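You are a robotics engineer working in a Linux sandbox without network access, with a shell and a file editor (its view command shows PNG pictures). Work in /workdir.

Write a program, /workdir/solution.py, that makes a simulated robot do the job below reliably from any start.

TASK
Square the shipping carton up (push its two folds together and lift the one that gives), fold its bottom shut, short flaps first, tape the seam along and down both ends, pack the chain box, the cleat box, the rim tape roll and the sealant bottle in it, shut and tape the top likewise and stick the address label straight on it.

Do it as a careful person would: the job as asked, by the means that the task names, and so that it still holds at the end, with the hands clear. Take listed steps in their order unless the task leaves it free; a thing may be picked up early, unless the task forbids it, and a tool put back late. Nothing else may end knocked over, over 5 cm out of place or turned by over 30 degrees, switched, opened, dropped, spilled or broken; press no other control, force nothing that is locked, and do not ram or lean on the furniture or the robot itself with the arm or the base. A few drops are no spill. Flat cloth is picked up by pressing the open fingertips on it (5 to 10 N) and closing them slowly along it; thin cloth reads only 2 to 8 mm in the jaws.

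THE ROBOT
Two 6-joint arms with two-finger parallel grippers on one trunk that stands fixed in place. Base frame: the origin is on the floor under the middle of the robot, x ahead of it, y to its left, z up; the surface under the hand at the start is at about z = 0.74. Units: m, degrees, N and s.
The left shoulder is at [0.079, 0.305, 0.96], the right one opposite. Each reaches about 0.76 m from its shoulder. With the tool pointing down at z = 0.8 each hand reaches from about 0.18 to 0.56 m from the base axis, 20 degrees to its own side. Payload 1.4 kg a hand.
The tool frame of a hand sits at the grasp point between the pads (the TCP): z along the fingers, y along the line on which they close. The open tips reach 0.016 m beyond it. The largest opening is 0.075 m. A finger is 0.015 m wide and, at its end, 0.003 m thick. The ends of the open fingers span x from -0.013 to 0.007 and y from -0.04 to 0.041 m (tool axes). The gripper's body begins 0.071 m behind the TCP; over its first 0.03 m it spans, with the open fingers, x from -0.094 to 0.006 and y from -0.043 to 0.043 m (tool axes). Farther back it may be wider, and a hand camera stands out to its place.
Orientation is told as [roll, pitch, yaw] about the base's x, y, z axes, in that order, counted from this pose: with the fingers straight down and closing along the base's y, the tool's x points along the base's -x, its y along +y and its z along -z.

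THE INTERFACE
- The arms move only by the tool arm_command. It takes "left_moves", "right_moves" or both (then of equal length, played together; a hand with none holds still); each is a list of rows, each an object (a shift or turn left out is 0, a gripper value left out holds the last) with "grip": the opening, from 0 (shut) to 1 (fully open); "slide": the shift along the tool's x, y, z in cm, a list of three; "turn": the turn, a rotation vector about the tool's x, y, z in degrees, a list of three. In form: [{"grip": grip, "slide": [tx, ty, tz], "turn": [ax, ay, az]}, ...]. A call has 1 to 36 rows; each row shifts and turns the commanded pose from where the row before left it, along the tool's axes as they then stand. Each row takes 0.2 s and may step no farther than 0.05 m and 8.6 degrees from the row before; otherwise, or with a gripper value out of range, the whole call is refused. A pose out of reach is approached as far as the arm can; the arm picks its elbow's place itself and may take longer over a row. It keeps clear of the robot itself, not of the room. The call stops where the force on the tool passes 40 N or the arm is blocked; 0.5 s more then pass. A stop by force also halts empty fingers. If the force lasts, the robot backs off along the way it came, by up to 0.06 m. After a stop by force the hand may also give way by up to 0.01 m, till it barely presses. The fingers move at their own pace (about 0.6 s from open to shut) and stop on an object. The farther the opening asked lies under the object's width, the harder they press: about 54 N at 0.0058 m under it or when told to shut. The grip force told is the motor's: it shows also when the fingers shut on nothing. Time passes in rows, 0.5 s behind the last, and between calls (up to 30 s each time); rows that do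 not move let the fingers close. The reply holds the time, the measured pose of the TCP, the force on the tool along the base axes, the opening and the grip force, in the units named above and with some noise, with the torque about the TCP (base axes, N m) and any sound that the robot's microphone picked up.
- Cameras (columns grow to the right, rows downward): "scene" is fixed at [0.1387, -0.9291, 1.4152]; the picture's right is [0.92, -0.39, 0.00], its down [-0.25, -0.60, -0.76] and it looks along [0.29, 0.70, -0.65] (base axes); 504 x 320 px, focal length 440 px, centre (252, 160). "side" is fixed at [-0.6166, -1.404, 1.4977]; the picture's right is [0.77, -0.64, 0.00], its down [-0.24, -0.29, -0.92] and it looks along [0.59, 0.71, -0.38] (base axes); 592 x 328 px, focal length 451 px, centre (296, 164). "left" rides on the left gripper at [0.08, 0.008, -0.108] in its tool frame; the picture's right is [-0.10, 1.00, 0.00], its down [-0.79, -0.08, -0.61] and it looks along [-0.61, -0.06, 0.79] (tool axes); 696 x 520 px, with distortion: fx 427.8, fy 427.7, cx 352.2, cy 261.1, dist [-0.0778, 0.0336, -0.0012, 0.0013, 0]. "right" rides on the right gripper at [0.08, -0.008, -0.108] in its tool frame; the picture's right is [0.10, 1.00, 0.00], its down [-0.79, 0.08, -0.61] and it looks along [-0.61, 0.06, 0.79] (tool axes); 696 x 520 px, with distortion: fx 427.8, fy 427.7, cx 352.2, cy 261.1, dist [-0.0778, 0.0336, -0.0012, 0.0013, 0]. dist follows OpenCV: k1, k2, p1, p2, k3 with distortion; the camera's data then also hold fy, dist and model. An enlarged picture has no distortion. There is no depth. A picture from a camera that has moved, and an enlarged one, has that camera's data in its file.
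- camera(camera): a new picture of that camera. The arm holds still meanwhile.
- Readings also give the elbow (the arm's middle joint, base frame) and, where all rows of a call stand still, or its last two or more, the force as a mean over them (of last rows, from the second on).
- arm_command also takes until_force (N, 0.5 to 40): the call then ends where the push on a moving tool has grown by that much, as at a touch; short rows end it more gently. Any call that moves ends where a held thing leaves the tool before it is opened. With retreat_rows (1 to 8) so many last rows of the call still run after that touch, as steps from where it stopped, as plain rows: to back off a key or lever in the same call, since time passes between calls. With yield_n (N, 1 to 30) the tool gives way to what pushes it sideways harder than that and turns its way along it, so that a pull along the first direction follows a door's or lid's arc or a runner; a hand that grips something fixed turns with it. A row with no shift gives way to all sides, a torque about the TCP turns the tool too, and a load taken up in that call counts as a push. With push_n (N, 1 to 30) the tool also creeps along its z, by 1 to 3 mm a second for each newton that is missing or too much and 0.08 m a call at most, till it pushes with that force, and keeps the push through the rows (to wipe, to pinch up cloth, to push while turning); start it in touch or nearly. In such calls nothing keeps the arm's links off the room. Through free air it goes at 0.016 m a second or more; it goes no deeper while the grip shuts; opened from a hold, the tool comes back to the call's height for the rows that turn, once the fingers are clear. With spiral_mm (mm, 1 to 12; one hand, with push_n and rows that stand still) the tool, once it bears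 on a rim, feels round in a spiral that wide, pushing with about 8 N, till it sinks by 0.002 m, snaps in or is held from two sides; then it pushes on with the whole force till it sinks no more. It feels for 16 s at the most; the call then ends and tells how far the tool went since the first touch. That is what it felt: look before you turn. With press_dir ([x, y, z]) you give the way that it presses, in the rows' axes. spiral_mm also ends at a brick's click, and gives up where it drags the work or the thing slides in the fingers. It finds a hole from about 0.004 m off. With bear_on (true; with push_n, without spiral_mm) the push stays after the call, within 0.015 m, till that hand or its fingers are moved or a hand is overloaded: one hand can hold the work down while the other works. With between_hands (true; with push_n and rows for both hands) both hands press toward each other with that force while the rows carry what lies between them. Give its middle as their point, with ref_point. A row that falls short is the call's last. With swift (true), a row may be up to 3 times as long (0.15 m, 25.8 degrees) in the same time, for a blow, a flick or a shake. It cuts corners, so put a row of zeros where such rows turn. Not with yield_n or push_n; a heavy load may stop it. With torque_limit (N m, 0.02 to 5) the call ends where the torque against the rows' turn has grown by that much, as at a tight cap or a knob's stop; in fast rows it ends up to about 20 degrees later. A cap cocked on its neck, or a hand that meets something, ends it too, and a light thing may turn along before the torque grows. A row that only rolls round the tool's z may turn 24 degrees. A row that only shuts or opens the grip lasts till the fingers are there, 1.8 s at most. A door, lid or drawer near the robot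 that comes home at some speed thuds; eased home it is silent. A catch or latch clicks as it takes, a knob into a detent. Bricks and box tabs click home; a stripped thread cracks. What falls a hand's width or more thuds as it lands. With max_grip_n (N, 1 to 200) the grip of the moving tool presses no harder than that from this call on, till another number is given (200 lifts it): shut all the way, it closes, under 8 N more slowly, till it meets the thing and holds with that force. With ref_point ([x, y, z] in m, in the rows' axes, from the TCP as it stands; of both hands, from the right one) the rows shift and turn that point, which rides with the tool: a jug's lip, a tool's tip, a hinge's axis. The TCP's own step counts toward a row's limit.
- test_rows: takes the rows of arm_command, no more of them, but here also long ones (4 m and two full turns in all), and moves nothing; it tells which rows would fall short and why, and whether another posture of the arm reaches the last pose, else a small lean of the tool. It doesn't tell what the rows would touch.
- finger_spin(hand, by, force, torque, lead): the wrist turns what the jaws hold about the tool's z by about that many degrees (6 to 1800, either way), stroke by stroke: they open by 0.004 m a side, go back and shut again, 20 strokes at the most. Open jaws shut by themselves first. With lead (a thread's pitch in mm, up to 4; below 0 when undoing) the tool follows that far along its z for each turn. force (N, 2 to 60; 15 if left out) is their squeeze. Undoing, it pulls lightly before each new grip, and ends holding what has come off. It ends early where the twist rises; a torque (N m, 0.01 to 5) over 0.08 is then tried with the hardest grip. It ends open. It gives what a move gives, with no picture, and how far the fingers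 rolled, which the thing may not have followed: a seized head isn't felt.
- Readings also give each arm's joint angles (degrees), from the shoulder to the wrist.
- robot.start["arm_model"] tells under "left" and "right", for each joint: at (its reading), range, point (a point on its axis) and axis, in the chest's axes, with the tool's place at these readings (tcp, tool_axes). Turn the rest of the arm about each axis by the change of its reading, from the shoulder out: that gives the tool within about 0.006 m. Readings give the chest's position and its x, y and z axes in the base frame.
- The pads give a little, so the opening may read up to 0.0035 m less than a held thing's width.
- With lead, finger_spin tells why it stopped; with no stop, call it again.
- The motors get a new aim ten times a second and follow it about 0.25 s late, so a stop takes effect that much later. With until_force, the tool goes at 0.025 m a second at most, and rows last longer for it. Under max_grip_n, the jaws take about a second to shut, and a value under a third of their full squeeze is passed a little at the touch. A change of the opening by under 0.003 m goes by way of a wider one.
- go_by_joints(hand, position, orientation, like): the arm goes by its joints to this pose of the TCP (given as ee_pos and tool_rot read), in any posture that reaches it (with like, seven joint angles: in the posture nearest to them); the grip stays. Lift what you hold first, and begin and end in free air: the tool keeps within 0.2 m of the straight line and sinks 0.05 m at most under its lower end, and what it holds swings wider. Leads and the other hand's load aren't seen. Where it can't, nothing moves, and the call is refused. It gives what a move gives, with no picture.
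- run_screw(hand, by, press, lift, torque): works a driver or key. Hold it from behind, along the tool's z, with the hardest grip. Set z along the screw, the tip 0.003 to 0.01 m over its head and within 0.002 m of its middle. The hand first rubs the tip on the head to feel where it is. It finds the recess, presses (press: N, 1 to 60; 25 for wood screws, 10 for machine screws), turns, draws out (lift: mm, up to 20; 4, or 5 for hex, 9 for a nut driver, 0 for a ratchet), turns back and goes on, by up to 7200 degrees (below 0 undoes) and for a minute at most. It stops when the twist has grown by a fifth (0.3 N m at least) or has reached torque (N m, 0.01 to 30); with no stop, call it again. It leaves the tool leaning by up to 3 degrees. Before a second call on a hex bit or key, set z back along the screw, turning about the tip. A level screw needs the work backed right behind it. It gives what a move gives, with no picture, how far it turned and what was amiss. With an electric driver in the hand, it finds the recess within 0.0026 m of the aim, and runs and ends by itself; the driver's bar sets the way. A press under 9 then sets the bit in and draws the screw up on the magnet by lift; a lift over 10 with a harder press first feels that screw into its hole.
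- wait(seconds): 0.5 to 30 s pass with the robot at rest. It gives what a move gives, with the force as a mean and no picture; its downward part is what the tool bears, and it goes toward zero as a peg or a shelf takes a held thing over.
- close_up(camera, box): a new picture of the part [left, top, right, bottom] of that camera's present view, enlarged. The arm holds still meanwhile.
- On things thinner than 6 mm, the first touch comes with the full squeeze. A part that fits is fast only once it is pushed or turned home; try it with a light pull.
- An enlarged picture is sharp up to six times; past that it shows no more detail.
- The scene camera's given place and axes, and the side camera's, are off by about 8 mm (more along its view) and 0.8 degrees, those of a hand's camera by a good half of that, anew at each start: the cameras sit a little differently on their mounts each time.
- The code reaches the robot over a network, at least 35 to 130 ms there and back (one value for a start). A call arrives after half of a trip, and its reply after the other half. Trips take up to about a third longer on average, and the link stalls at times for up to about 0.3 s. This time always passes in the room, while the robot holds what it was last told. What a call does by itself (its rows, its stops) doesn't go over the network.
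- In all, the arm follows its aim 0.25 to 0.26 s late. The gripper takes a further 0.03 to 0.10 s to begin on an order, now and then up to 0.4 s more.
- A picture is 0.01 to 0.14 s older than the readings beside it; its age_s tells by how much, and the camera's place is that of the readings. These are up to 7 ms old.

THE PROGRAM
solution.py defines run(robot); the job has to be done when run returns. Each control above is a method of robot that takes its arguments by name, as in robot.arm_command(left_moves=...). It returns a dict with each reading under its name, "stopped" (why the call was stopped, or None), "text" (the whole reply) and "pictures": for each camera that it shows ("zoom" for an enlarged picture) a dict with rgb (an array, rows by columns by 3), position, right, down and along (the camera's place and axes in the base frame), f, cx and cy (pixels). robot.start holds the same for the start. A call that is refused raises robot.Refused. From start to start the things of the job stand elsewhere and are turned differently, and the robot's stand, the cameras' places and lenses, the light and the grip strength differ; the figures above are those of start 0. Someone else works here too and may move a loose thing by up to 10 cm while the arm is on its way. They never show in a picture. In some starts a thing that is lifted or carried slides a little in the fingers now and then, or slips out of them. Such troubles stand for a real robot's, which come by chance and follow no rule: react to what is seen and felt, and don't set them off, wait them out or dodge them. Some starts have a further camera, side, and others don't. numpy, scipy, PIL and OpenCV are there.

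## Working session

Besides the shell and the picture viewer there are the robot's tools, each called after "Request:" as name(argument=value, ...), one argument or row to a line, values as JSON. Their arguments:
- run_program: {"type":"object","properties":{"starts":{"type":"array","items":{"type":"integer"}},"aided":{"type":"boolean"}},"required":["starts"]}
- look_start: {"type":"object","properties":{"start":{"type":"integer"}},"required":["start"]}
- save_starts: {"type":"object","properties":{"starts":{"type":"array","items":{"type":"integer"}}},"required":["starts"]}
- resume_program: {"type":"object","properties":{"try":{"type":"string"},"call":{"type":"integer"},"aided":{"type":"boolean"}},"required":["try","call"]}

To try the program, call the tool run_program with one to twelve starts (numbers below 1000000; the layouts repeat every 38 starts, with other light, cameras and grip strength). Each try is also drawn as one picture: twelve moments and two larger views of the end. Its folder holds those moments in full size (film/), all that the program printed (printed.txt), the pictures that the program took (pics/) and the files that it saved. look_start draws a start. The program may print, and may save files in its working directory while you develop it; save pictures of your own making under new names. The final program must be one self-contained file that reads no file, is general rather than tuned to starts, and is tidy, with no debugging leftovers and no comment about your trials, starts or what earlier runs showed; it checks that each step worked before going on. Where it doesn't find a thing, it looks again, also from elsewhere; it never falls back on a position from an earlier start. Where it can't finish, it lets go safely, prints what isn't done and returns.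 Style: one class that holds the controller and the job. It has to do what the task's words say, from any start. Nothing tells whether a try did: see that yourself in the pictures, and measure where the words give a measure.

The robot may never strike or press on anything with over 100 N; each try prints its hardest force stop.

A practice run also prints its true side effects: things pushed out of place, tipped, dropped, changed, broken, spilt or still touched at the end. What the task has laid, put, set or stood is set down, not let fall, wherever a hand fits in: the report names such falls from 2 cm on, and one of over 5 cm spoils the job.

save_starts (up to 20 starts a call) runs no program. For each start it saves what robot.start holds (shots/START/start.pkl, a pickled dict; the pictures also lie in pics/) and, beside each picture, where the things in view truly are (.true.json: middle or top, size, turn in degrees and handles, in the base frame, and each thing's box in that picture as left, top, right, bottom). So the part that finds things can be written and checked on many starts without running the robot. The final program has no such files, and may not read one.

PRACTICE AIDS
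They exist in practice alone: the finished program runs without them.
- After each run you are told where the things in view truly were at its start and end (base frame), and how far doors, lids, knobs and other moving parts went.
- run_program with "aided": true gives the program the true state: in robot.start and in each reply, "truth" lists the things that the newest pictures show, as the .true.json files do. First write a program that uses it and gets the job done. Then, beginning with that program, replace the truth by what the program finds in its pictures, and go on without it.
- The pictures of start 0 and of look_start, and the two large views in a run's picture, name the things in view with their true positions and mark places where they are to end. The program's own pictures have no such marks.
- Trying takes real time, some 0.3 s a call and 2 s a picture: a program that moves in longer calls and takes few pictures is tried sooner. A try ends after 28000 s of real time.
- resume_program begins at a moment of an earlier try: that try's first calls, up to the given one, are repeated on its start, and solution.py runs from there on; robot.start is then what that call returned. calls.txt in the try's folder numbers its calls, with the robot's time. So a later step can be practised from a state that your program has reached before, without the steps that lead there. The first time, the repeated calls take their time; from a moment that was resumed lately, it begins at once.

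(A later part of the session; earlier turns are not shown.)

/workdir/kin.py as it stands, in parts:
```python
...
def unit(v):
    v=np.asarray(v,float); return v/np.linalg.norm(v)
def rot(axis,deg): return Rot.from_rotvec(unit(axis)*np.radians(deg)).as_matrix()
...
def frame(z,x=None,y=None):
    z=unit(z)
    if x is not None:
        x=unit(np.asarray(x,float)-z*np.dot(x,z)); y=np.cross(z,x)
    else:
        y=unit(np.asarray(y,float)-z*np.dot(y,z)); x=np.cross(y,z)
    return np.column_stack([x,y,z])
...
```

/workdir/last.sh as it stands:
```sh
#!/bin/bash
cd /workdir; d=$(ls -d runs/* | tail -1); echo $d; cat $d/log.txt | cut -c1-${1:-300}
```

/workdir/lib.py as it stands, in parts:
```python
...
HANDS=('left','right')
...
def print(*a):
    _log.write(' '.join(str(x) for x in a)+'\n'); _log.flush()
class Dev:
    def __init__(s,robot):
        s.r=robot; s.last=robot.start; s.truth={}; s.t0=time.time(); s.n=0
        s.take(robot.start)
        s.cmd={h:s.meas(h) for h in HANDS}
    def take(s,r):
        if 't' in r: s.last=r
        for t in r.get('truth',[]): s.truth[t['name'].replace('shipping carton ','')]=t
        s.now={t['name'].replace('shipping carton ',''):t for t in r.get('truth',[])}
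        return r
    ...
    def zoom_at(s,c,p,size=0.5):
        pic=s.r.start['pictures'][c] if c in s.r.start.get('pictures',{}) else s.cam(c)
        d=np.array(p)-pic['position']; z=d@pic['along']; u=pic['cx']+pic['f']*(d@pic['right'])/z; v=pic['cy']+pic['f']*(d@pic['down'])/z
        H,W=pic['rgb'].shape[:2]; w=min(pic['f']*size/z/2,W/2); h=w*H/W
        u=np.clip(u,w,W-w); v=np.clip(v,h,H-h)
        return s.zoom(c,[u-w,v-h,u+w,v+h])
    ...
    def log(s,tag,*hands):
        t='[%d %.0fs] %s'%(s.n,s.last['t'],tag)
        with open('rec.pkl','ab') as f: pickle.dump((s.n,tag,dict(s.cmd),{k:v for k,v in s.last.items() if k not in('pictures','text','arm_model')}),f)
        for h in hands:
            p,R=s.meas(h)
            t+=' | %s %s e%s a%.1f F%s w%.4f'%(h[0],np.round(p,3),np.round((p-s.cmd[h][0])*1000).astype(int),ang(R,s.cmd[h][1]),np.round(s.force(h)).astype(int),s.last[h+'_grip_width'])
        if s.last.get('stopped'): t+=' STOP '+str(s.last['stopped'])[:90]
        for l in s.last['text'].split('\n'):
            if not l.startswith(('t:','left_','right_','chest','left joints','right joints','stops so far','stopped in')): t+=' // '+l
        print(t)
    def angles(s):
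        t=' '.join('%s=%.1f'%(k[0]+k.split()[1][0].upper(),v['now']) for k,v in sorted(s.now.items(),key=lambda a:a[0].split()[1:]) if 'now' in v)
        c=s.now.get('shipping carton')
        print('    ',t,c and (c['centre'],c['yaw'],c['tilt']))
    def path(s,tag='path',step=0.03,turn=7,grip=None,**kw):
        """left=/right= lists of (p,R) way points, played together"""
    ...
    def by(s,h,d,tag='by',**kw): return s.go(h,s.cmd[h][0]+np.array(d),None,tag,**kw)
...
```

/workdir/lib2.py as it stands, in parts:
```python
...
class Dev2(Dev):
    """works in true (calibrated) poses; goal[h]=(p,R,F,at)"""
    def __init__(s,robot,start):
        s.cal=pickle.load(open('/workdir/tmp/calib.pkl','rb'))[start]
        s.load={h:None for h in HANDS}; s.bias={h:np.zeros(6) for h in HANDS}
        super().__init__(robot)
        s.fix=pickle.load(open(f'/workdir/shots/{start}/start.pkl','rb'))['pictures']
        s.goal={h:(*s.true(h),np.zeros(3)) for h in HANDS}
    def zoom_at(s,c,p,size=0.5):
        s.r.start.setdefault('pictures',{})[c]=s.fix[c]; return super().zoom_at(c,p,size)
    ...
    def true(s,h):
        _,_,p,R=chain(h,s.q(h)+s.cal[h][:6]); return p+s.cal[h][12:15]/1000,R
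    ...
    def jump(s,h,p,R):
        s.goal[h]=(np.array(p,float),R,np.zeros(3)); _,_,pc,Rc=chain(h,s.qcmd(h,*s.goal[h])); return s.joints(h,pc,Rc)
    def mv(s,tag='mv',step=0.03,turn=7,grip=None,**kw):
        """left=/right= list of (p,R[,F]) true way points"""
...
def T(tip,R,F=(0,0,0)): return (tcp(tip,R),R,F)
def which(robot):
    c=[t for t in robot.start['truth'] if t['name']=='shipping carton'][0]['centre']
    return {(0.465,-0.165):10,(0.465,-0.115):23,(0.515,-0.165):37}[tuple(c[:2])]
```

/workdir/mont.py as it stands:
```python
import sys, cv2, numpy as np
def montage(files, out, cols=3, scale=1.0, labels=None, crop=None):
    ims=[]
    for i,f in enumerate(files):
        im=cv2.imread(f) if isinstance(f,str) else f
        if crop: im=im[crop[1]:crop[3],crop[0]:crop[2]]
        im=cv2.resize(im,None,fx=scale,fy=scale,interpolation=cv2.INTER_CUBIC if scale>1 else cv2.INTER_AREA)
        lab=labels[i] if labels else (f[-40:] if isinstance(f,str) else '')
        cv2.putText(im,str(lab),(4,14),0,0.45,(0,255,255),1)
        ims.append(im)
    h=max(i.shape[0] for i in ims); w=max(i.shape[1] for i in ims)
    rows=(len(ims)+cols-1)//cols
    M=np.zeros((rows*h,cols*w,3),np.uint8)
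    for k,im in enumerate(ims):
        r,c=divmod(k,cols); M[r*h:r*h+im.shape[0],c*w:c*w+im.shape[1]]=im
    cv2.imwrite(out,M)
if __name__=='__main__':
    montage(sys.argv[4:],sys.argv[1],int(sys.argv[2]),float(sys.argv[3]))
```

View /workdir/tmp/m.png

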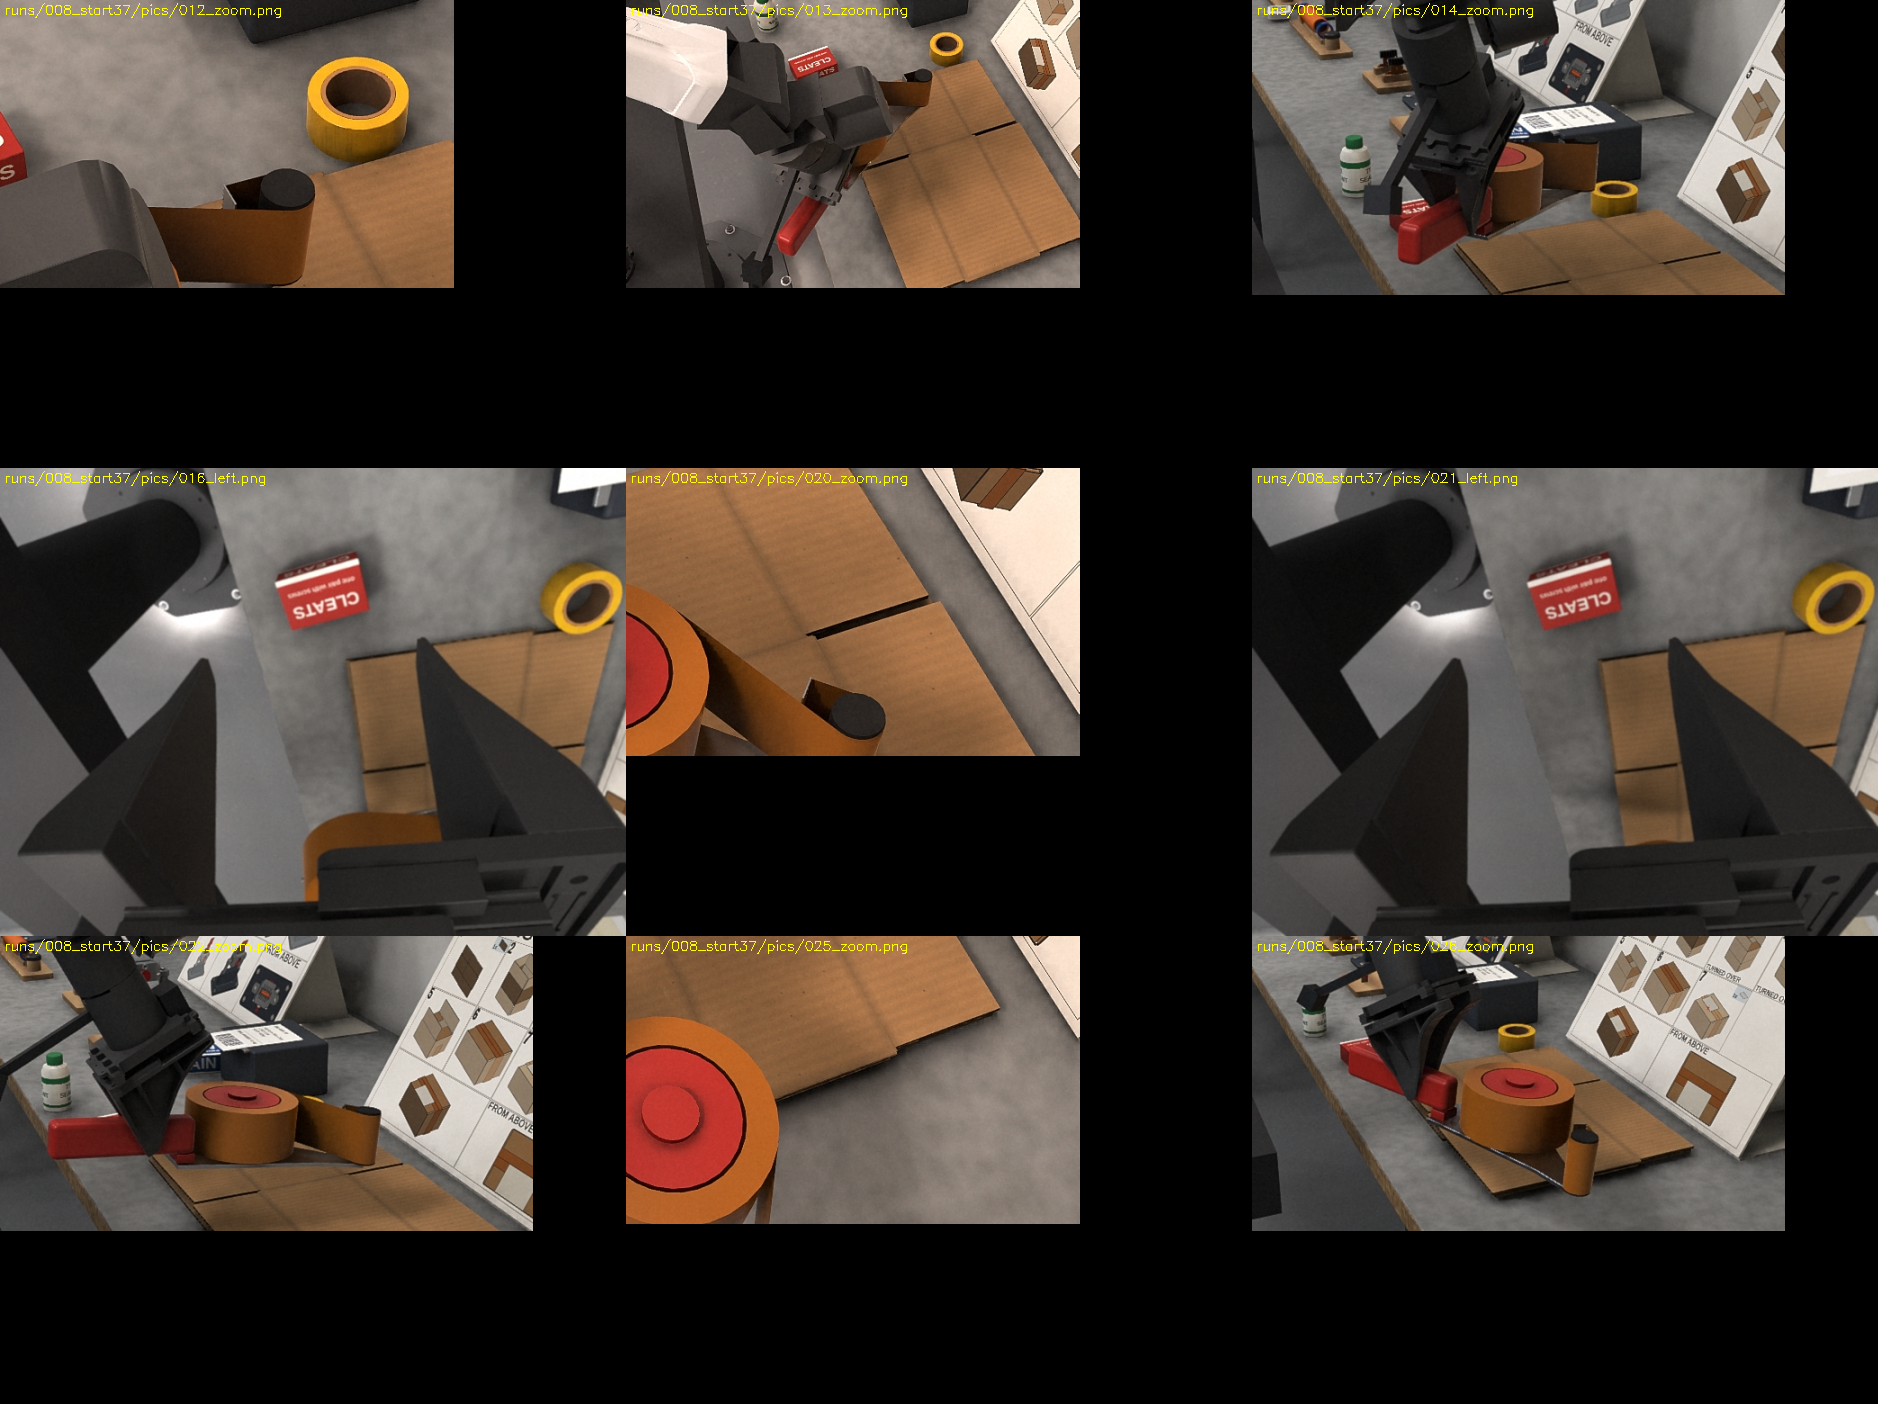

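```bash
cd /workdir && cat > solution.py <<'EOF'
import sys; sys.path.insert(0,'/workdir')
from lib2 import *
from lib import print
def run(robot):
    st=which(robot); d=Dev2(robot,st)
    x,y,_=d.truth['shipping carton']['centre']
    RL=frame([0.4,-0.6,-0.7],x=[-1,0,0]); RR=frame([0.25,0.55,-0.78],x=[-1,0,0]); zr=0.742
    if st==37: zr=0.7495
    d.mv(left=[d.goal['left']],right=[d.goal['right']],grip={'left':0,'right':0})
    yl,yr=y+0.111,y-0.261
    d.jump('left',*T([x,yl+0.005,0.79],RL)[:2]); d.jump('right',*T([x,yr-0.01,0.79],RR)[:2])
    d.mv(left=[T([x,yl+0.005,0.76],RL)],right=[T([x,yr-0.01,0.76],RR)],step=0.015)
    d.mv(left=[T([x,yl+0.005,0.742],RL,[0,0,-4])],right=[T([x,yr-0.01,zr],RR,[0,0,-1 if st!=37 else 0])],step=0.003)
    for f in (6,12,20):
        d.mv(left=[T([x+0.0005*f,yl,0.742],RL,[0,-f,-6])],right=[T([x-0.0005*f,yr+0.005,zr],RR,[0,f,0])],step=0.003); d.angles()
    for th in (5,8,12,16,20,25,30,40,50,60,70,80,90,100):
        c=np.array([0,-0.21-0.15*np.cos(np.radians(th)),0.15*np.sin(np.radians(th))]); n=-unit(c)
        f=np.interp(th,[0,15,40,90],[20,20,12,8])
        R=rot(X,-0.1*th)@RR
        d.mv(left=[T([x+0.0005*f,yl,0.742],RL,[0,-f*n[1],-6])],right=[T(np.array([x-0.0005*f,y+0.102,zr-0.005])+c,R,f*n)],step=0.005); d.angles()
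        if th in (20,50,100): d.zoom_at('side',[x,y-0.05,0.8],0.55)
EOF
```

```text
(no output)
```

Request:
run_program(
  starts=[37,23],
  aided=true,
)

```text
start 37: the program ran to its end; ended at 31 s after 25 calls; force stops 0; side effects: carton right is still touched; carton back is still touched; carton left is still touched; picture: runs/014_start37/film.png
truly, at the start (base frame, m): shipping carton middle [0.515, -0.165, 0.742], turned -90.0 degrees; chain box middle [0.539, 0.225, 0.754], turned -13.0 degrees; shipping carton inside top [0.468, -0.165, 0.818], turned -90.0 degrees; cleat box middle [0.376, 0.013, 0.753], turned -174.0 degrees; rim tape roll middle [0.598, -0.029, 0.753], turned -8.0 degrees; sealant bottle middle [0.329, 0.147, 0.777], turned -115.0 degrees; address label middle [0.59, 0.11, 0.815], turned -90.0 degrees; shipping carton front bottom flap middle [0.424, -0.165, 0.742], turned to 0.0 degrees (shut 90.0, open 0.0); shipping carton left bottom flap middle [0.428, -0.135, 0.748], turned to 0.0 degrees (shut 90.0, open 0.0); shipping carton back bottom flap middle [0.424, -0.315, 0.751], turned to 0.0 degrees (shut 90.0, open 0.0); shipping carton right bottom flap middle [0.428, -0.345, 0.744], turned to -0.0 degrees (shut 90.0, open 0.0); shipping carton left wall middle [0.515, -0.135, 0.748], turned to 2.0 degrees (shut 90.0, open 0.0); shipping carton back wall middle [0.515, -0.315, 0.751], turned to 178.0 degrees (shut 90.0, open 0.0); shipping carton right wall middle [0.515, -0.345, 0.744], turned to 2.0 degrees (shut 90.0, open 0.0); pad pin middle [0.465, 0.348, 0.766], turned 14.0 degrees; shipping carton left top flap middle [0.602, -0.135, 0.748], turned to 0.0 degrees (shut 90.0, open 0.0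)
truly, at the end (base frame, m): shipping carton middle [0.514, -0.167, 0.743], turned -91.0 degrees; chain box middle [0.539, 0.225, 0.754], turned -13.0 degrees; shipping carton inside top [0.467, -0.168, 0.82], turned -91.0 degrees; cleat box middle [0.376, 0.013, 0.753], turned -174.0 degrees; rim tape roll middle [0.598, -0.026, 0.753], turned -8.0 degrees; sealant bottle middle [0.329, 0.147, 0.777], turned -115.0 degrees; address label middle [0.59, 0.11, 0.815], turned -90.0 degrees; shipping carton left wall middle [0.515, -0.04, 0.819], turned to 106.4 degrees (shut 90.0, open 0.0); shipping carton right wall middle [0.513, -0.254, 0.816], turned to 106.4 degrees (shut 90.0, open 0.0); shipping carton left bottom flap middle [0.427, -0.039, 0.819], turned to 0.0 degrees (shut 90.0, open 0.0); shipping carton right bottom flap middle [0.426, -0.253, 0.816], turned to -0.0 degrees (shut 90.0, open 0.0); shipping carton back wall middle [0.514, -0.127, 0.891], turned to 73.6 degrees (shut 90.0, open 0.0); shipping carton left top flap middle [0.602, -0.041, 0.819], turned to 0.0 degrees (shut 90.0, open 0.0); shipping carton right top flap middle [0.6, -0.255, 0.816], turned to -0.0 degrees (shut 90.0, open 0.0); shipping carton back bottom flap middle [0.423, -0.126, 0.891], turned to 0.0 degrees (shut 90.0, open 0.0); shipping carton front bottom flap middle [0.422, -0.166, 0.744], turned to 1.3 degrees (shut 90.0, open 0.0)
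truly, parts that move: shipping carton front bottom flap turns from 90 (shut) to 0 (open) degrees: 0 at the start, 0 to 1.5 on the way, 1.3 at the end; shipping carton left bottom flap turns from 90 (shut) to 0 (open) degrees: 0 at the start, 0 to 0 on the way, 0 at the end; shipping carton back bottom flap turns from 90 (shut) to 0 (open) degrees: 0 at the start, 0 to 0 on the way, 0 at the end; shipping carton right bottom flap turns from 90 (shut) to 0 (open) degrees: -0 at the start, -0 to -0 on the way, -0 at the end; shipping carton left wall turns from 90 (shut) to 0 (open) degrees: 2 at the start, 2 to 106.4 on the way, 106.4 at the end; shipping carton back wall turns from 90 (shut) to 0 (open) degrees: 178 at the start, 73.6 to 178 on the way, 73.6 at the end; shipping carton right wall turns from 90 (shut) to 0 (open) degrees: 2 at the start, 2 to 106.4 on the way, 106.4 at the end; shipping carton left top flap turns from 90 (shut) to 0 (open) degrees: 0 at the start, 0 to 0 on the way, 0 at the end

start 23: the program ran to its end; ended at 34 s after 25 calls; force stops 0; side effects: none; picture: runs/014_start23/film.png
truly, at the start (base frame, m): shipping carton middle [0.465, -0.115, 0.742], turned -90.0 degrees; chain box middle [0.407, 0.277, 0.754], turned 17.0 degrees; shipping carton inside top [0.418, -0.115, 0.818], turned -90.0 degrees; cleat box middle [0.291, 0.105, 0.753], turned 88.0 degrees; rim tape roll middle [0.548, 0.022, 0.753], turned -80.0 degrees; sealant bottle middle [0.297, -0.045, 0.777], turned -79.0 degrees; address label middle [0.54, 0.16, 0.815], turned -90.0 degrees; shipping carton left bottom flap middle [0.378, -0.085, 0.748], turned to 0.0 degrees (shut 90.0, open 0.0); shipping carton front bottom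 flap middle [0.374, -0.115, 0.742], turned to 0.0 degrees (shut 90.0, open 0.0); pad pin middle [0.415, 0.399, 0.766], turned 14.0 degrees; shipping carton back bottom flap middle [0.374, -0.265, 0.751], turned to 0.0 degrees (shut 90.0, open 0.0); shipping carton left wall middle [0.465, -0.085, 0.748], turned to 2.0 degrees (shut 90.0, open 0.0); transport wedge middle [0.485, 0.394, 0.779], turned -90.0 degrees; pin board middle [0.45, 0.395, 0.754], turned -90.0 degrees; shipping carton back wall middle [0.465, -0.265, 0.751], turned to 178.0 degrees (shut 90.0, open 0.0); shipping carton right wall middle [0.465, -0.295, 0.744], turned to 2.0 degrees (shut 90.0, open 0.0)
truly, at the end (base frame, m): shipping carton middle [0.472, -0.116, 0.742], turned -84.0 degrees; chain box middle [0.407, 0.277, 0.754], turned 17.0 degrees; shipping carton inside top [0.425, -0.121, 0.819], turned -84.0 degrees; cleat box middle [0.291, 0.105, 0.753], turned 88.0 degrees; rim tape roll middle [0.542, 0.056, 0.753], turned -79.0 degrees; sealant bottle middle [0.297, -0.045, 0.777], turned -79.0 degrees; address label middle [0.54, 0.16, 0.815], turned -90.0 degrees; shipping carton left wall middle [0.468, -0.086, 0.749], turned to 2.0 degrees (shut 90.0, open 0.0); shipping carton left bottom flap middle [0.382, -0.095, 0.749], turned to -0.9 degrees (shut 90.0, open 0.0); shipping carton left top flap middle [0.555, -0.076, 0.749], turned to -0.2 degrees (shut 90.0, open 0.0); shipping carton front bottom flap middle [0.381, -0.125, 0.743], turned to 1.1 degrees (shut 90.0, open 0.0); shipping carton front top flap middle [0.562, -0.106, 0.742], turned to 0.6 degrees (shut 90.0, open 0.0); label feeder middle [0.566, 0.16, 0.777], turned -90.0 degrees; shipping carton back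 top flap middle [0.578, -0.255, 0.751], turned to -0.9 degrees (shut 90.0, open 0.0); shipping carton back wall middle [0.488, -0.265, 0.751], turned to 178.0 degrees (shut 90.0, open 0.0); carton leaflet middle [0.729, -0.19, 0.873], turned -90.0 degrees
truly, parts that move: shipping carton left bottom flap turns from 90 (shut) to 0 (open) degrees: 0 at the start, -1.3 to 0 on the way, -0.9 at the end; shipping carton front bottom flap turns from 90 (shut) to 0 (open) degrees: 0 at the start, 0 to 1.7 on the way, 1.1 at the end; shipping carton back bottom flap turns from 90 (shut) to 0 (open) degrees: 0 at the start, 0 to 0 on the way, 0 at the end; shipping carton left wall turns from 90 (shut) to 0 (open) degrees: 2 at the start, 2 to 2 on the way, 2 at the end; shipping carton back wall turns from 90 (shut) to 0 (open) degrees: 178 at the start, 178 to 178 on the way, 178 at the end; shipping carton right wall turns from 90 (shut) to 0 (open) degrees: 2 at the start, 2 to 2 on the way, 2 at the end; shipping carton left top flap turns from 90 (shut) to 0 (open) degrees: 0 at the start, -0.2 to 0.1 on the way, -0.2 at the end; shipping carton front top flap turns from 90 (shut) to 0 (open) degrees: 0 at the start, 0 to 0.6 on the way, 0.6 at the end
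```

```bash
cd /workdir && for s in 37 23; do cat runs/014_start$s/log.txt | sed 's/[lrfb][BT]=[-0-9.]* //g' | cut -c1-200; done; python3 mont.py tmp/m.png 3 1.0 runs/014_start{37,23}/pics/*zoom.png
```

```text
[1 1s] mv | l [0.317 0.135 0.959] e[0 0 0] a0 F[0 0 0] w0 | r [ 0.342 -0.212  0.961] e[0 0 0] a0 F[0 0 0] w0
[2 2s] joints | l [ 0.516 -0.051  0.794] e[ 1 -2  4] a1 F[0 0 0] w0
[3 4s] joints | r [ 0.513 -0.441  0.787] e[-2 -5 -3] a1 F[0 1 0] w0
[4 5s] mv | l [ 0.516 -0.05   0.762] e[ 1 -1  2] a0 F[0 0 0] w0 | r [ 0.515 -0.439  0.763] e[ 0 -3  3] a0 F[ 0  1 -1] w0
[5 7s] mv | l [ 0.509 -0.044  0.739] e[-6  5 -3] a2 F[ 3 -3 -6] w0 | r [ 0.515 -0.438  0.752] e[ 0 -2  2] a0 F[0 1 0] w0
[6 8s] mv | l [ 0.508 -0.052  0.74 ] e[-10   2  -2] a2 F[ 3 -9 -7] w0 | r [ 0.512 -0.41   0.75 ] e[ 0 11  0] a2 F[0 4 0] w0
     rW=2.0 lW=2.0 bW=178.0 ([0.516, -0.156, 0.742], -91.0, 0)
[7 9s] mv | l [ 0.507 -0.056  0.741] e[-14  -2  -1] a3 F[  3 -14  -7] w0 | r [ 0.516 -0.41   0.75 ] e[ 7 11  1] a3 F[-4 10  2] w0
     rW=2.0 lW=2.0 bW=178.0 ([0.517, -0.159, 0.743], -90.0, 0)
[8 11s] mv | l [ 0.507 -0.062  0.742] e[-18  -8   0] a3 F[  2 -21  -5] w0 | r [ 0.52  -0.409  0.75 ] e[15 12  0] a4 F[-7 17  3] w0
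     rW=2.0 lW=2.0 bW=178.0 ([0.517, -0.161, 0.742], -89.0, 0)
[9 12s] mv | l [ 0.507 -0.062  0.742] e[-18  -8   0] a3 F[  2 -21  -5] w0 | r [ 0.519 -0.41   0.752] e[14 13 -6] a4 F[-8 16  4] w0
     lW=2.7 rW=2.7 bW=177.3 ([0.517, -0.161, 0.742], -89.0, 0)
[10 12s] mv | l [ 0.506 -0.062  0.742] e[-19  -8   0] a4 F[  3 -21  -5] w0 | r [ 0.518 -0.409  0.759] e[13 12 -6] a4 F[-8 16  4] w0
     lW=5.4 rW=5.4 bW=174.6 ([0.517, -0.161, 0.742], -89.0, 0)
[11 14s] mv | l [ 0.506 -0.063  0.742] e[-19  -9   0] a4 F[  3 -21  -5] w0 | r [ 0.518 -0.407  0.772] e[13 12 -4] a4 F[-7 17  3] w0
     lW=10.4 rW=10.4 bW=169.6 ([0.517, -0.161, 0.742], -89.0, 0)
[12 15s] mv | l [ 0.507 -0.063  0.742] e[-18  -9   0] a4 F[  3 -21  -5] w0 | r [ 0.519 -0.407  0.781] e[14 10 -5] a4 F[-8 16  2] w0
     lW=14.2 rW=14.2 bW=165.8 ([0.517, -0.163, 0.742], -89.0, 0)
[13 16s] mv | l [ 0.506 -0.063  0.742] e[-18  -9   0] a4 F[  3 -20  -5] w0 | r [ 0.518 -0.405  0.792] e[12  9 -4] a4 F[-5 15  0] w0
     lW=18.4 rW=18.4 bW=161.6 ([0.516, -0.163, 0.742], -89.0, 0)
[15 17s] mv | l [ 0.507 -0.064  0.742] e[-17 -10   0] a4 F[  3 -17  -5] w0 | r [ 0.518 -0.399  0.808] e[12 10  0] a4 F[-5 14 -1] w0
     lW=25.1 rW=25.1 bW=154.9 ([0.516, -0.164, 0.742], -89.0, 0)
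[16 18s] mv | l [ 0.507 -0.064  0.741] e[-15 -10  -1] a4 F[  2 -15  -5] w0 | r [ 0.518 -0.393  0.822] e[10 10  2] a4 F[-4 13 -2] w0
     lW=31.5 rW=31.5 bW=148.5 ([0.516, -0.165, 0.742], -89.0, 0)
[17 20s] mv | l [ 0.508 -0.063  0.741] e[-13  -9  -1] a3 F[  2 -11  -5] w0 | r [ 0.518 -0.375  0.847] e[ 9 13  7] a4 F[-2  9 -4] w0
     lW=44.1 rW=44.1 bW=135.9 ([0.516, -0.165, 0.742], -89.0, 0)
[18 22s] mv | l [ 0.508 -0.062  0.741] e[-13  -8  -1] a3 F[  2 -10  -5] w0 | r [ 0.518 -0.35   0.869] e[ 8 20 10] a5 F[-3  7 -5] w0
     lW=57.4 rW=57.4 bW=122.7 ([0.516, -0.165, 0.742], -89.0, 0)
[20 24s] mv | l [ 0.508 -0.062  0.741] e[-12  -8  -1] a3 F[ 2 -9 -5] w0 | r [ 0.517 -0.322  0.885] e[ 7 26 10] a6 F[-3  4 -5] w0
     lW=70.2 rW=70.2 bW=109.8 ([0.516, -0.166, 0.742], -89.0, 0)
[21 26s] mv | l [ 0.508 -0.061  0.74 ] e[-12  -7  -2] a3 F[ 1 -8 -6] w0 | r [ 0.516 -0.295  0.892] e[ 5 29  7] a6 F[-3  2 -3] w0
     lW=81.2 rW=81.2 bW=98.8 ([0.516, -0.166, 0.743], -90.0, 1)
[22 27s] mv | l [ 0.509 -0.061  0.741] e[-11  -7  -1] a2 F[ 1 -6 -5] w0 | r [ 0.513 -0.271  0.895] e[ 3 28  3] a6 F[-3  1 -3] w0
     lW=90.5 rW=90.5 bW=89.5 ([0.515, -0.166, 0.743], -90.0, 1)
[23 29s] mv | l [ 0.509 -0.061  0.74 ] e[-10  -7  -2] a2 F[ 1 -5 -5] w0 | r [ 0.51  -0.249  0.894] e[-1 24  0] a5 F[-2  1 -2] w0
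     lW=99.1 rW=99.1 bW=80.9 ([0.514, -0.167, 0.744], -90.0, 2)
[24 31s] mv | l [ 0.509 -0.06   0.74 ] e[-10  -6  -2] a2 F[ 1 -5 -5] w0 | r [ 0.507 -0.231  0.889] e[-4 16 -3] a4 F[ 0  3 -3] w0
     lW=106.4 rW=106.4 bW=73.6 ([0.514, -0.167, 0.743], -91.0, 1)
[1 1s] mv | l [0.268 0.465 0.958] e[0 0 0] a0 F[0 0 0] w0 | r [ 0.31  -0.131  0.96 ] e[0 0 0] a0 F[0 0 0] w0
[2 3s] joints | l [ 0.466 -0.002  0.794] e[ 1 -3  4] a1 F[0 1 0] w0
[3 4s] joints | r [ 0.465 -0.39   0.792] e[ 0 -4  2] a1 F[ 0  1 -1] w0
[4 5s] mv | l [ 0.465 -0.     0.761] e[ 0 -1  1] a0 F[0 0 0] w0 | r [ 0.465 -0.387  0.762] e[ 0 -1  2] a0 F[ 1  0 -1] w0
[5 7s] mv | l [0.459 0.005 0.74 ] e[-6  4 -2] a1 F[ 2 -3 -7] w0 | r [ 0.465 -0.388  0.741] e[ 0 -2 -1] a0 F[ 0  0 -1] w0
[6 9s] mv | l [0.458 0.001 0.741] e[-10   5  -1] a2 F[  4 -11 -11] w0 | r [ 0.461 -0.358  0.742] e[-1 13  0] a3 F[-1  3  1] w0
     rW=2.0 lW=2.0 bW=178.0 ([0.465, -0.104, 0.742], -90.0, 0)
[7 10s] mv | l [ 0.458 -0.006  0.742] e[-13  -2   0] a3 F[  3 -14  -9] w0 | r [ 0.468 -0.361  0.743] e[ 9 10  1] a3 F[-5  9  2] w0
     rW=2.0 lW=2.0 bW=178.0 ([0.467, -0.109, 0.742], -89.0, 0)
[8 11s] mv | l [ 0.459 -0.01   0.744] e[-16  -6   2] a3 F[  3 -22  -8] w0 | r [ 0.469 -0.36   0.743] e[14 11  1] a4 F[-7 16  4] w0
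     rW=2.0 lW=2.0 bW=178.0 ([0.468, -0.111, 0.742], -89.0, 0)
[9 12s] mv | l [ 0.459 -0.01   0.743] e[-16  -6   1] a3 F[  3 -22  -8] w0 | r [ 0.467 -0.36   0.746] e[12 12 -4] a4 F[-7 15  5] w0
     rW=2.0 lW=2.0 bW=178.0 ([0.468, -0.111, 0.743], -89.0, 0)
[10 14s] mv | l [ 0.459 -0.01   0.743] e[-16  -6   1] a3 F[  3 -22  -8] w0 | r [ 0.467 -0.36   0.754] e[12 11 -4] a4 F[-8 15  4] w0
     rW=2.0 lW=2.0 bW=178.0 ([0.468, -0.111, 0.745], -89.0, 2)
[11 15s] mv | l [ 0.459 -0.011  0.743] e[-16  -7   1] a3 F[  3 -21  -8] w0 | r [ 0.467 -0.36   0.765] e[12 10 -4] a4 F[-8 16  3] w0
     rW=2.0 lW=2.0 bW=178.0 ([0.468, -0.112, 0.749], -89.0, 3)
[12 16s] mv | l [ 0.46  -0.012  0.743] e[-15  -8   1] a4 F[  3 -21  -8] w0 | r [ 0.469 -0.36   0.774] e[13  7 -4] a4 F[-7 16  3] w0
     lW=2.0 rW=2.0 bW=178.0 ([0.468, -0.112, 0.751], -89.0, 5)
[13 17s] mv | l [ 0.46  -0.011  0.743] e[-15  -7   1] a3 F[  3 -20  -8] w0 | r [ 0.468 -0.36   0.783] e[12  4 -5] a4 F[-7 15  2] w0
     lW=2.0 rW=2.0 bW=178.0 ([0.468, -0.112, 0.754], -89.0, 6)
[15 19s] mv | l [ 0.46  -0.011  0.743] e[-14  -7   1] a3 F[  3 -18  -8] w0 | r [ 0.469 -0.358  0.795] e[13  1 -5] a3 F[-6 14  1] w0
     lW=2.0 rW=2.0 bW=178.0 ([0.468, -0.112, 0.758], -89.0, 8)
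[16 20s] mv | l [ 0.46  -0.011  0.743] e[-13  -7   1] a3 F[  3 -16  -8] w0 | r [ 0.471 -0.357  0.806] e[13 -4 -6] a4 F[-7 14  1] w0
     lW=2.0 rW=2.0 bW=178.0 ([0.469, -0.111, 0.761], -89.0, 10)
[17 22s] mv | l [ 0.46  -0.01   0.742] e[-11  -6   0] a3 F[  2 -12  -8] w0 | r [ 0.473 -0.352  0.827] e[ 14 -14  -6] a5 F[-6 12  0] w0
     lW=2.0 rW=2.0 bW=178.0 ([0.469, -0.11, 0.767], -89.0, 13)
[18 24s] mv | l [ 0.461 -0.008  0.742] e[-10  -4   0] a2 F[  2 -11  -8] w0 | r [ 0.479 -0.345  0.847] e[ 19 -26  -5] a7 F[-6 14 -1] w0
     lW=2.0 rW=2.0 bW=178.0 ([0.471, -0.107, 0.773], -88.0, 17)
[20 26s] mv | l [ 0.461 -0.006  0.742] e[-9 -2  0] a2 F[  3 -11  -8] w0 | r [ 0.486 -0.336  0.865] e[ 26 -38  -2] a10 F[-7 15 -2] w0
     lW=2.0 rW=2.0 bW=178.0 ([0.474, -0.103, 0.778], -87.0, 20)
[21 28s] mv | l [ 0.461 -0.006  0.742] e[-9 -2  0] a2 F[ 2 -9 -8] w0 | r [ 0.5   -0.328  0.88 ] e[ 39 -53   2] a14 F[-9 16 -3] w0
     lW=2.0 rW=2.0 bW=178.0 ([0.478, -0.101, 0.783], -84.0, 23)
[22 30s] mv | l [ 0.461 -0.006  0.742] e[-8 -2  0] a2 F[ 2 -9 -8] w0 | r [ 0.514 -0.318  0.896] e[ 53 -69  11] a18 F[-10  17  -5] w0
     lW=2.0 rW=2.0 bW=178.0 ([0.482, -0.098, 0.787], -82.0, 25)
[23 32s] mv | l [ 0.461 -0.005  0.741] e[-8 -1 -1] a2 F[ 2 -7 -8] w0 | r [ 0.533 -0.305  0.912] e[ 72 -82  25] a23 F[-14  19  -6] w0
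     lW=2.0 rW=2.0 bW=178.0 ([0.488, -0.094, 0.792], -78.0, 28)
[24 34s] mv | l [ 0.461 -0.     0.742] e[-8  4  0] a2 F[  3 -10 -10] w0 | r [ 0.572 -0.291  0.942] e[111 -94  57] a33 F[-24  20  -8] w0 STOP in row 6 (right hand): the arm was blocked; the commanded p
     lW=2.0 bW=178.0 rW=2.0 ([0.486, -0.104, 0.778], -75.0, 15)
```

View /workdir/tmp/m.png

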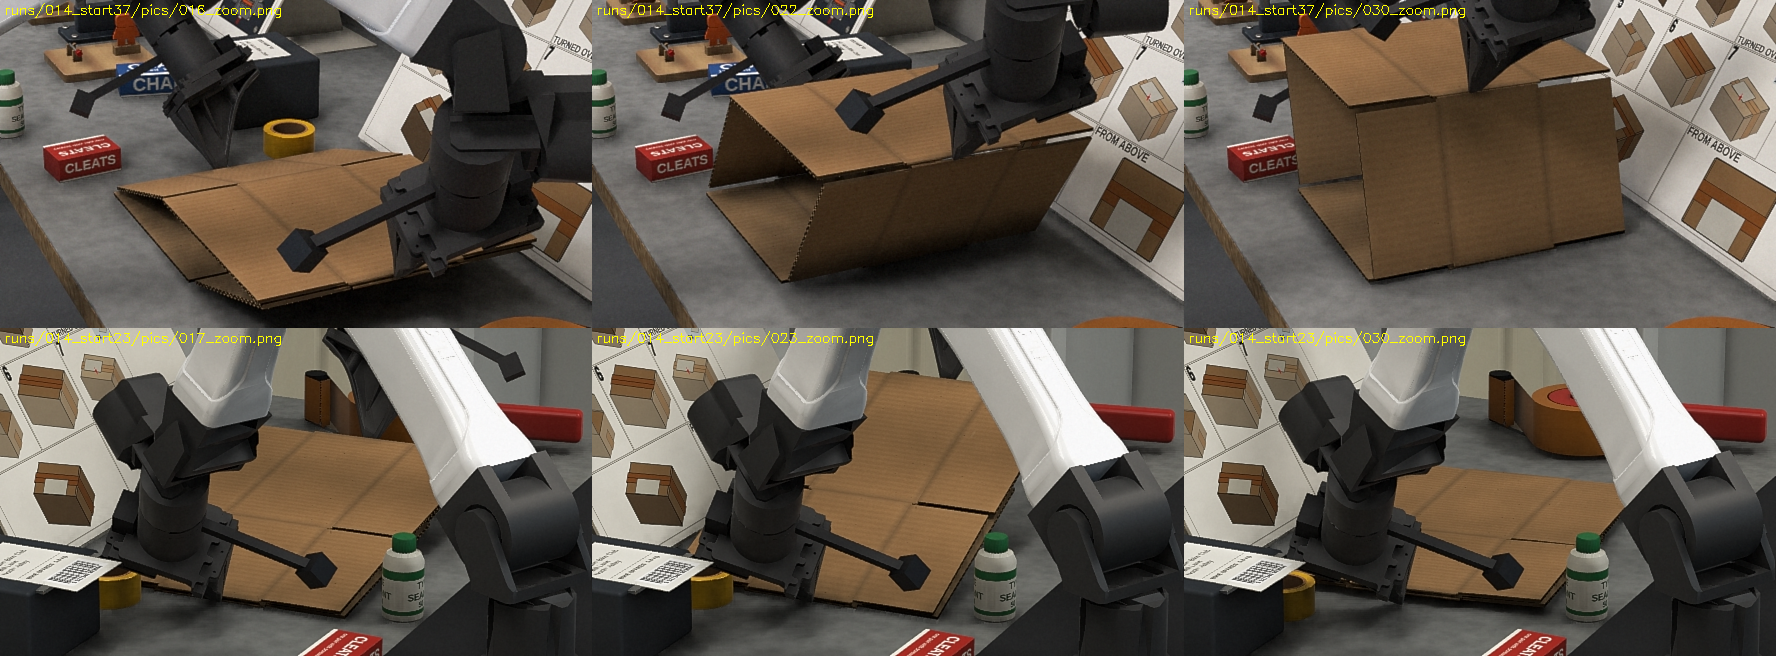

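```bash
cd /workdir
python3 - <<'EOF'
s=open('lib2.py').read()
s=s.replace("""    def __init__(s,robot,start):
""","""    def __init__(s,robot,start,resume=None):
""")
s=s.replace("""        s.goal={h:(*s.true(h),np.zeros(3)) for h in HANDS}
""","""        s.goal={h:(*s.true(h),np.zeros(3)) for h in HANDS}; s.at={}; s.mem={}
        if resume:
            best=None
            with open(f'/workdir/runs/{resume}/rec.pkl','rb') as f:
                while True:
                    try: r=pickle.load(f)
                    except EOFError: break
                    if r['t']<=robot.start.get('t',1e9)+0.3: best=r
            print('resumed',best['t'],robot.start.get('t'))
            for k in ('cmd','goal','load','bias','at','mem','truth'): setattr(s,k,best[k])
            s.take(robot.start)
""")
s=s.replace("""        t='[%d %.0fs] %s'%(s.n,s.last['t'],tag)
        for h in hands:
            p,R=s.true(h)""","""        t='[%d %.0fs] %s'%(s.n,s.last['t'],tag)
        with open('rec.pkl','ab') as f: pickle.dump(dict(t=s.last['t'],**{k:getattr(s,k) for k in ('cmd','goal','load','bias','at','mem','truth')}),f)
        for h in hands:
            p,R=s.true(h)""")
open('lib2.py','w').write(s)
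EOF
cat > solution.py <<'EOF'
import sys; sys.path.insert(0,'/workdir')
from lib2 import *
from lib import print
def run(robot):
    st=which(robot); d=Dev2(robot,st)
    x,y,_=d.truth['shipping carton']['centre']
    RL=frame([0.4,-0.6,-0.7],x=[-1,0,0]); RR=frame([0.25,0.55,-0.78],x=[-1,0,0]); zr=0.7495
    d.mv(left=[d.goal['left']],right=[d.goal['right']],grip={'left':0,'right':0})
    yl,yr=y+0.111,y-0.261
    d.jump('left',*T([x,yl+0.005,0.79],RL)[:2]); d.jump('right',*T([x,yr-0.01,0.79],RR)[:2])
    d.mv(left=[T([x,yl+0.005,0.76],RL)],right=[T([x,yr-0.01,0.76],RR)],step=0.015)
    d.mv(left=[T([x,yl+0.005,0.742],RL,[0,0,-4])],right=[T([x,yr-0.01,zr],RR,[0,0,0])],step=0.003)
    for f in (6,12,20):
        d.mv(left=[T([x+0.0005*f,yl,0.742],RL,[0,-f,-6])],right=[T([x-0.0005*f,yr+0.005,zr],RR,[0,f,0])],step=0.003); d.angles()
    def arc(th,f,out=0):
        c=np.array([0,-0.21-0.15*np.cos(np.radians(th)),0.15*np.sin(np.radians(th))]); n=-unit(c)
        R=rot(X,-0.1*th)@RR
        d.mv(str(th),left=[T([x+0.0005*f,yl,0.742],RL,[0,-f*n[1],-6])],right=[T(np.array([x-0.0005*f,y+0.102,zr-0.005])+c-n*out,R,f*n)],step=0.008); d.angles()
    for th in (8,16,25,40,60,80,100): arc(th,np.interp(th,[0,15,40,90],[20,20,12,5]))
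    for th in (90,80,70,60,50): arc(th,0,0.005)
    d.r.wait(seconds=10); d.by('right',[0,0,0]); d.angles()
    d.zoom_at('side',[x,y-0.05,0.8],0.55)
EOF
```

```text
(no output)
```

Request:
run_program(
  starts=[37],
  aided=true,
)

```text
start 37: the program ran to its end; ended at 40 s after 23 calls; force stops 0; side effects: none; picture: runs/015_start37/film.png
truly, at the start (base frame, m): shipping carton middle [0.515, -0.165, 0.742], turned -90.0 degrees; chain box middle [0.539, 0.225, 0.754], turned -13.0 degrees; shipping carton inside top [0.468, -0.165, 0.818], turned -90.0 degrees; cleat box middle [0.376, 0.013, 0.753], turned -174.0 degrees; rim tape roll middle [0.598, -0.029, 0.753], turned -8.0 degrees; sealant bottle middle [0.329, 0.147, 0.777], turned -115.0 degrees; address label middle [0.59, 0.11, 0.815], turned -90.0 degrees; shipping carton front bottom flap middle [0.424, -0.165, 0.742], turned to 0.0 degrees (shut 90.0, open 0.0); shipping carton left bottom flap middle [0.428, -0.135, 0.748], turned to 0.0 degrees (shut 90.0, open 0.0); shipping carton back bottom flap middle [0.424, -0.315, 0.751], turned to 0.0 degrees (shut 90.0, open 0.0); shipping carton right bottom flap middle [0.428, -0.345, 0.744], turned to -0.0 degrees (shut 90.0, open 0.0); shipping carton left wall middle [0.515, -0.135, 0.748], turned to 2.0 degrees (shut 90.0, open 0.0); shipping carton back wall middle [0.515, -0.315, 0.751], turned to 178.0 degrees (shut 90.0, open 0.0); shipping carton right wall middle [0.515, -0.345, 0.744], turned to 2.0 degrees (shut 90.0, open 0.0); pad pin middle [0.465, 0.348, 0.766], turned 14.0 degrees; shipping carton left top flap middle [0.602, -0.135, 0.748], turned to 0.0 degrees (shut 90.0, open 0.0)
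truly, at the end (base frame, m): shipping carton middle [0.513, -0.166, 0.742], turned -90.0 degrees; chain box middle [0.539, 0.225, 0.754], turned -13.0 degrees; shipping carton inside top [0.466, -0.166, 0.818], turned -90.0 degrees; cleat box middle [0.376, 0.013, 0.753], turned -174.0 degrees; rim tape roll middle [0.598, -0.023, 0.753], turned -7.0 degrees; sealant bottle middle [0.329, 0.147, 0.777], turned -115.0 degrees; address label middle [0.59, 0.11, 0.815], turned -90.0 degrees; shipping carton left wall middle [0.513, -0.114, 0.797], turned to 44.1 degrees (shut 90.0, open 0.0); shipping carton right wall middle [0.513, -0.326, 0.795], turned to 44.1 degrees (shut 90.0, open 0.0); shipping carton left bottom flap middle [0.426, -0.114, 0.797], turned to 0.0 degrees (shut 90.0, open 0.0); shipping carton back wall middle [0.513, -0.274, 0.85], turned to 135.9 degrees (shut 90.0, open 0.0); shipping carton left top flap middle [0.601, -0.114, 0.797], turned to 0.0 degrees (shut 90.0, open 0.0); shipping carton right bottom flap middle [0.426, -0.326, 0.794], turned to -0.0 degrees (shut 90.0, open 0.0); shipping carton right top flap middle [0.601, -0.326, 0.794], turned to -0.0 degrees (shut 90.0, open 0.0); shipping carton back bottom flap middle [0.422, -0.274, 0.85], turned to 0.0 degrees (shut 90.0, open 0.0); shipping carton front bottom flap middle [0.422, -0.166, 0.742], turned to 0.6 degrees (shut 90.0, open 0.0)
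truly, parts that move: shipping carton front bottom flap turns from 90 (shut) to 0 (open) degrees: 0 at the start, 0 to 0.6 on the way, 0.6 at the end; shipping carton left bottom flap turns from 90 (shut) to 0 (open) degrees: 0 at the start, 0 to 0 on the way, 0 at the end; shipping carton back bottom flap turns from 90 (shut) to 0 (open) degrees: 0 at the start, 0 to 0 on the way, 0 at the end; shipping carton right bottom flap turns from 90 (shut) to 0 (open) degrees: -0 at the start, -0 to -0 on the way, -0 at the end; shipping carton left wall turns from 90 (shut) to 0 (open) degrees: 2 at the start, 2 to 105 on the way, 44.1 at the end; shipping carton back wall turns from 90 (shut) to 0 (open) degrees: 178 at the start, 75 to 178 on the way, 135.9 at the end; shipping carton right wall turns from 90 (shut) to 0 (open) degrees: 2 at the start, 2 to 105 on the way, 44.1 at the end; shipping carton left top flap turns from 90 (shut) to 0 (open) degrees: 0 at the start, 0 to 0 on the way, 0 at the end
```

```bash
cd /workdir && ./last.sh 200 | sed 's/[lrfb][BT]=[-0-9.]* //g' | tail -28
```

```text
[8 11s] mv | l [ 0.505 -0.062  0.742] e[-20  -8   0] a4 F[  3 -22  -6] w0 | r [ 0.52 -0.41  0.75] e[15 11  0] a4 F[-7 17  4] w0
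     lW=2.0 rW=2.0 bW=178.0 ([0.517, -0.161, 0.742], -88.0, 0)
[9 12s] 8 | l [ 0.505 -0.063  0.742] e[-20  -9   0] a4 F[  3 -22  -6] w0 | r [ 0.519 -0.41   0.758] e[14 12 -7] a4 F[-8 16  4] w0
     lW=5.2 rW=5.2 bW=174.8 ([0.516, -0.162, 0.742], -89.0, 0)
[10 14s] 16 | l [ 0.505 -0.064  0.742] e[-20 -10   0] a4 F[  3 -21  -6] w0 | r [ 0.52  -0.407  0.782] e[15 10 -4] a4 F[-7 16  2] w0
     lW=14.4 rW=14.4 bW=165.6 ([0.516, -0.163, 0.742], -88.0, 0)
[11 15s] 25 | l [ 0.506 -0.064  0.742] e[-18 -10   0] a4 F[  3 -18  -6] w0 | r [ 0.52  -0.4    0.806] e[13  9 -2] a4 F[-6 14  0] w0
     lW=24.6 rW=24.6 bW=155.4 ([0.516, -0.164, 0.742], -88.0, 0)
[12 16s] 40 | l [ 0.508 -0.062  0.741] e[-13  -8  -1] a3 F[  2 -11  -6] w0 | r [ 0.519 -0.376  0.846] e[10 12  5] a4 F[-3  9 -3] w0
     lW=43.5 rW=43.5 bW=136.5 ([0.516, -0.165, 0.742], -89.0, 0)
[13 18s] 60 | l [ 0.508 -0.061  0.74 ] e[-11  -7  -2] a3 F[ 2 -8 -5] w0 | r [ 0.518 -0.329  0.881] e[ 8 19  7] a5 F[-3  4 -4] w0
     lW=67.2 rW=67.2 bW=112.8 ([0.516, -0.165, 0.742], -89.0, 0)
[14 20s] 80 | l [ 0.509 -0.06   0.74 ] e[-9 -6 -2] a2 F[ 1 -5 -5] w0 | r [ 0.516 -0.282  0.894] e[ 4 17  2] a4 F[-2  2 -2] w0
     lW=86.2 rW=86.2 bW=93.8 ([0.516, -0.166, 0.743], -89.0, 1)
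[15 22s] 100 | l [ 0.509 -0.059  0.74 ] e[-8 -5 -2] a2 F[ 1 -3 -6] w0 | r [ 0.514 -0.234  0.891] e[ 2 13 -1] a3 F[-2  1 -2] w0
     lW=105.0 rW=105.0 bW=75.0 ([0.515, -0.166, 0.744], -89.0, 1)
[16 24s] 90 | l [ 0.512 -0.056  0.739] e[-3 -2 -3] a1 F[ 0  0 -6] w0 | r [ 0.515 -0.279  0.898] e[ 0 -2  1] a1 F[0 1 0] w0
     lW=86.9 rW=86.9 bW=93.1 ([0.513, -0.166, 0.744], -90.0, 1)
[17 25s] 80 | l [ 0.511 -0.056  0.739] e[-4 -2 -3] a1 F[ 0  1 -6] w0 | r [ 0.515 -0.304  0.896] e[ 0 -1  1] a1 F[0 0 0] w0
     bW=130.1 lW=49.9 rW=49.9 ([0.513, -0.166, 0.742], -90.0, 0)
[18 26s] 70 | l [ 0.511 -0.056  0.739] e[-4 -2 -3] a1 F[ 0  1 -6] w0 | r [ 0.515 -0.329  0.889] e[0 0 1] a0 F[0 0 0] w0
     lW=44.1 bW=135.9 rW=44.1 ([0.513, -0.166, 0.742], -90.0, 0)
[19 28s] 60 | l [ 0.511 -0.056  0.739] e[-4 -2 -3] a1 F[ 0  1 -6] w0 | r [ 0.515 -0.352  0.877] e[0 0 1] a1 F[0 0 0] w0
     lW=44.1 bW=135.9 rW=44.1 ([0.513, -0.166, 0.742], -90.0, 0)
[20 29s] 50 | l [ 0.511 -0.056  0.739] e[-4 -2 -3] a1 F[ 0  1 -6] w0 | r [ 0.516 -0.374  0.862] e[1 0 1] a0 F[0 0 0] w0
     lW=44.1 rW=44.1 bW=135.9 ([0.513, -0.166, 0.742], -90.0, 0)
[21 40s] by | r [ 0.516 -0.374  0.862] e[1 0 1] a0 F[0 0 0] w0
     lW=44.1 rW=44.1 bW=135.9 ([0.513, -0.166, 0.742], -90.0, 0)
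```

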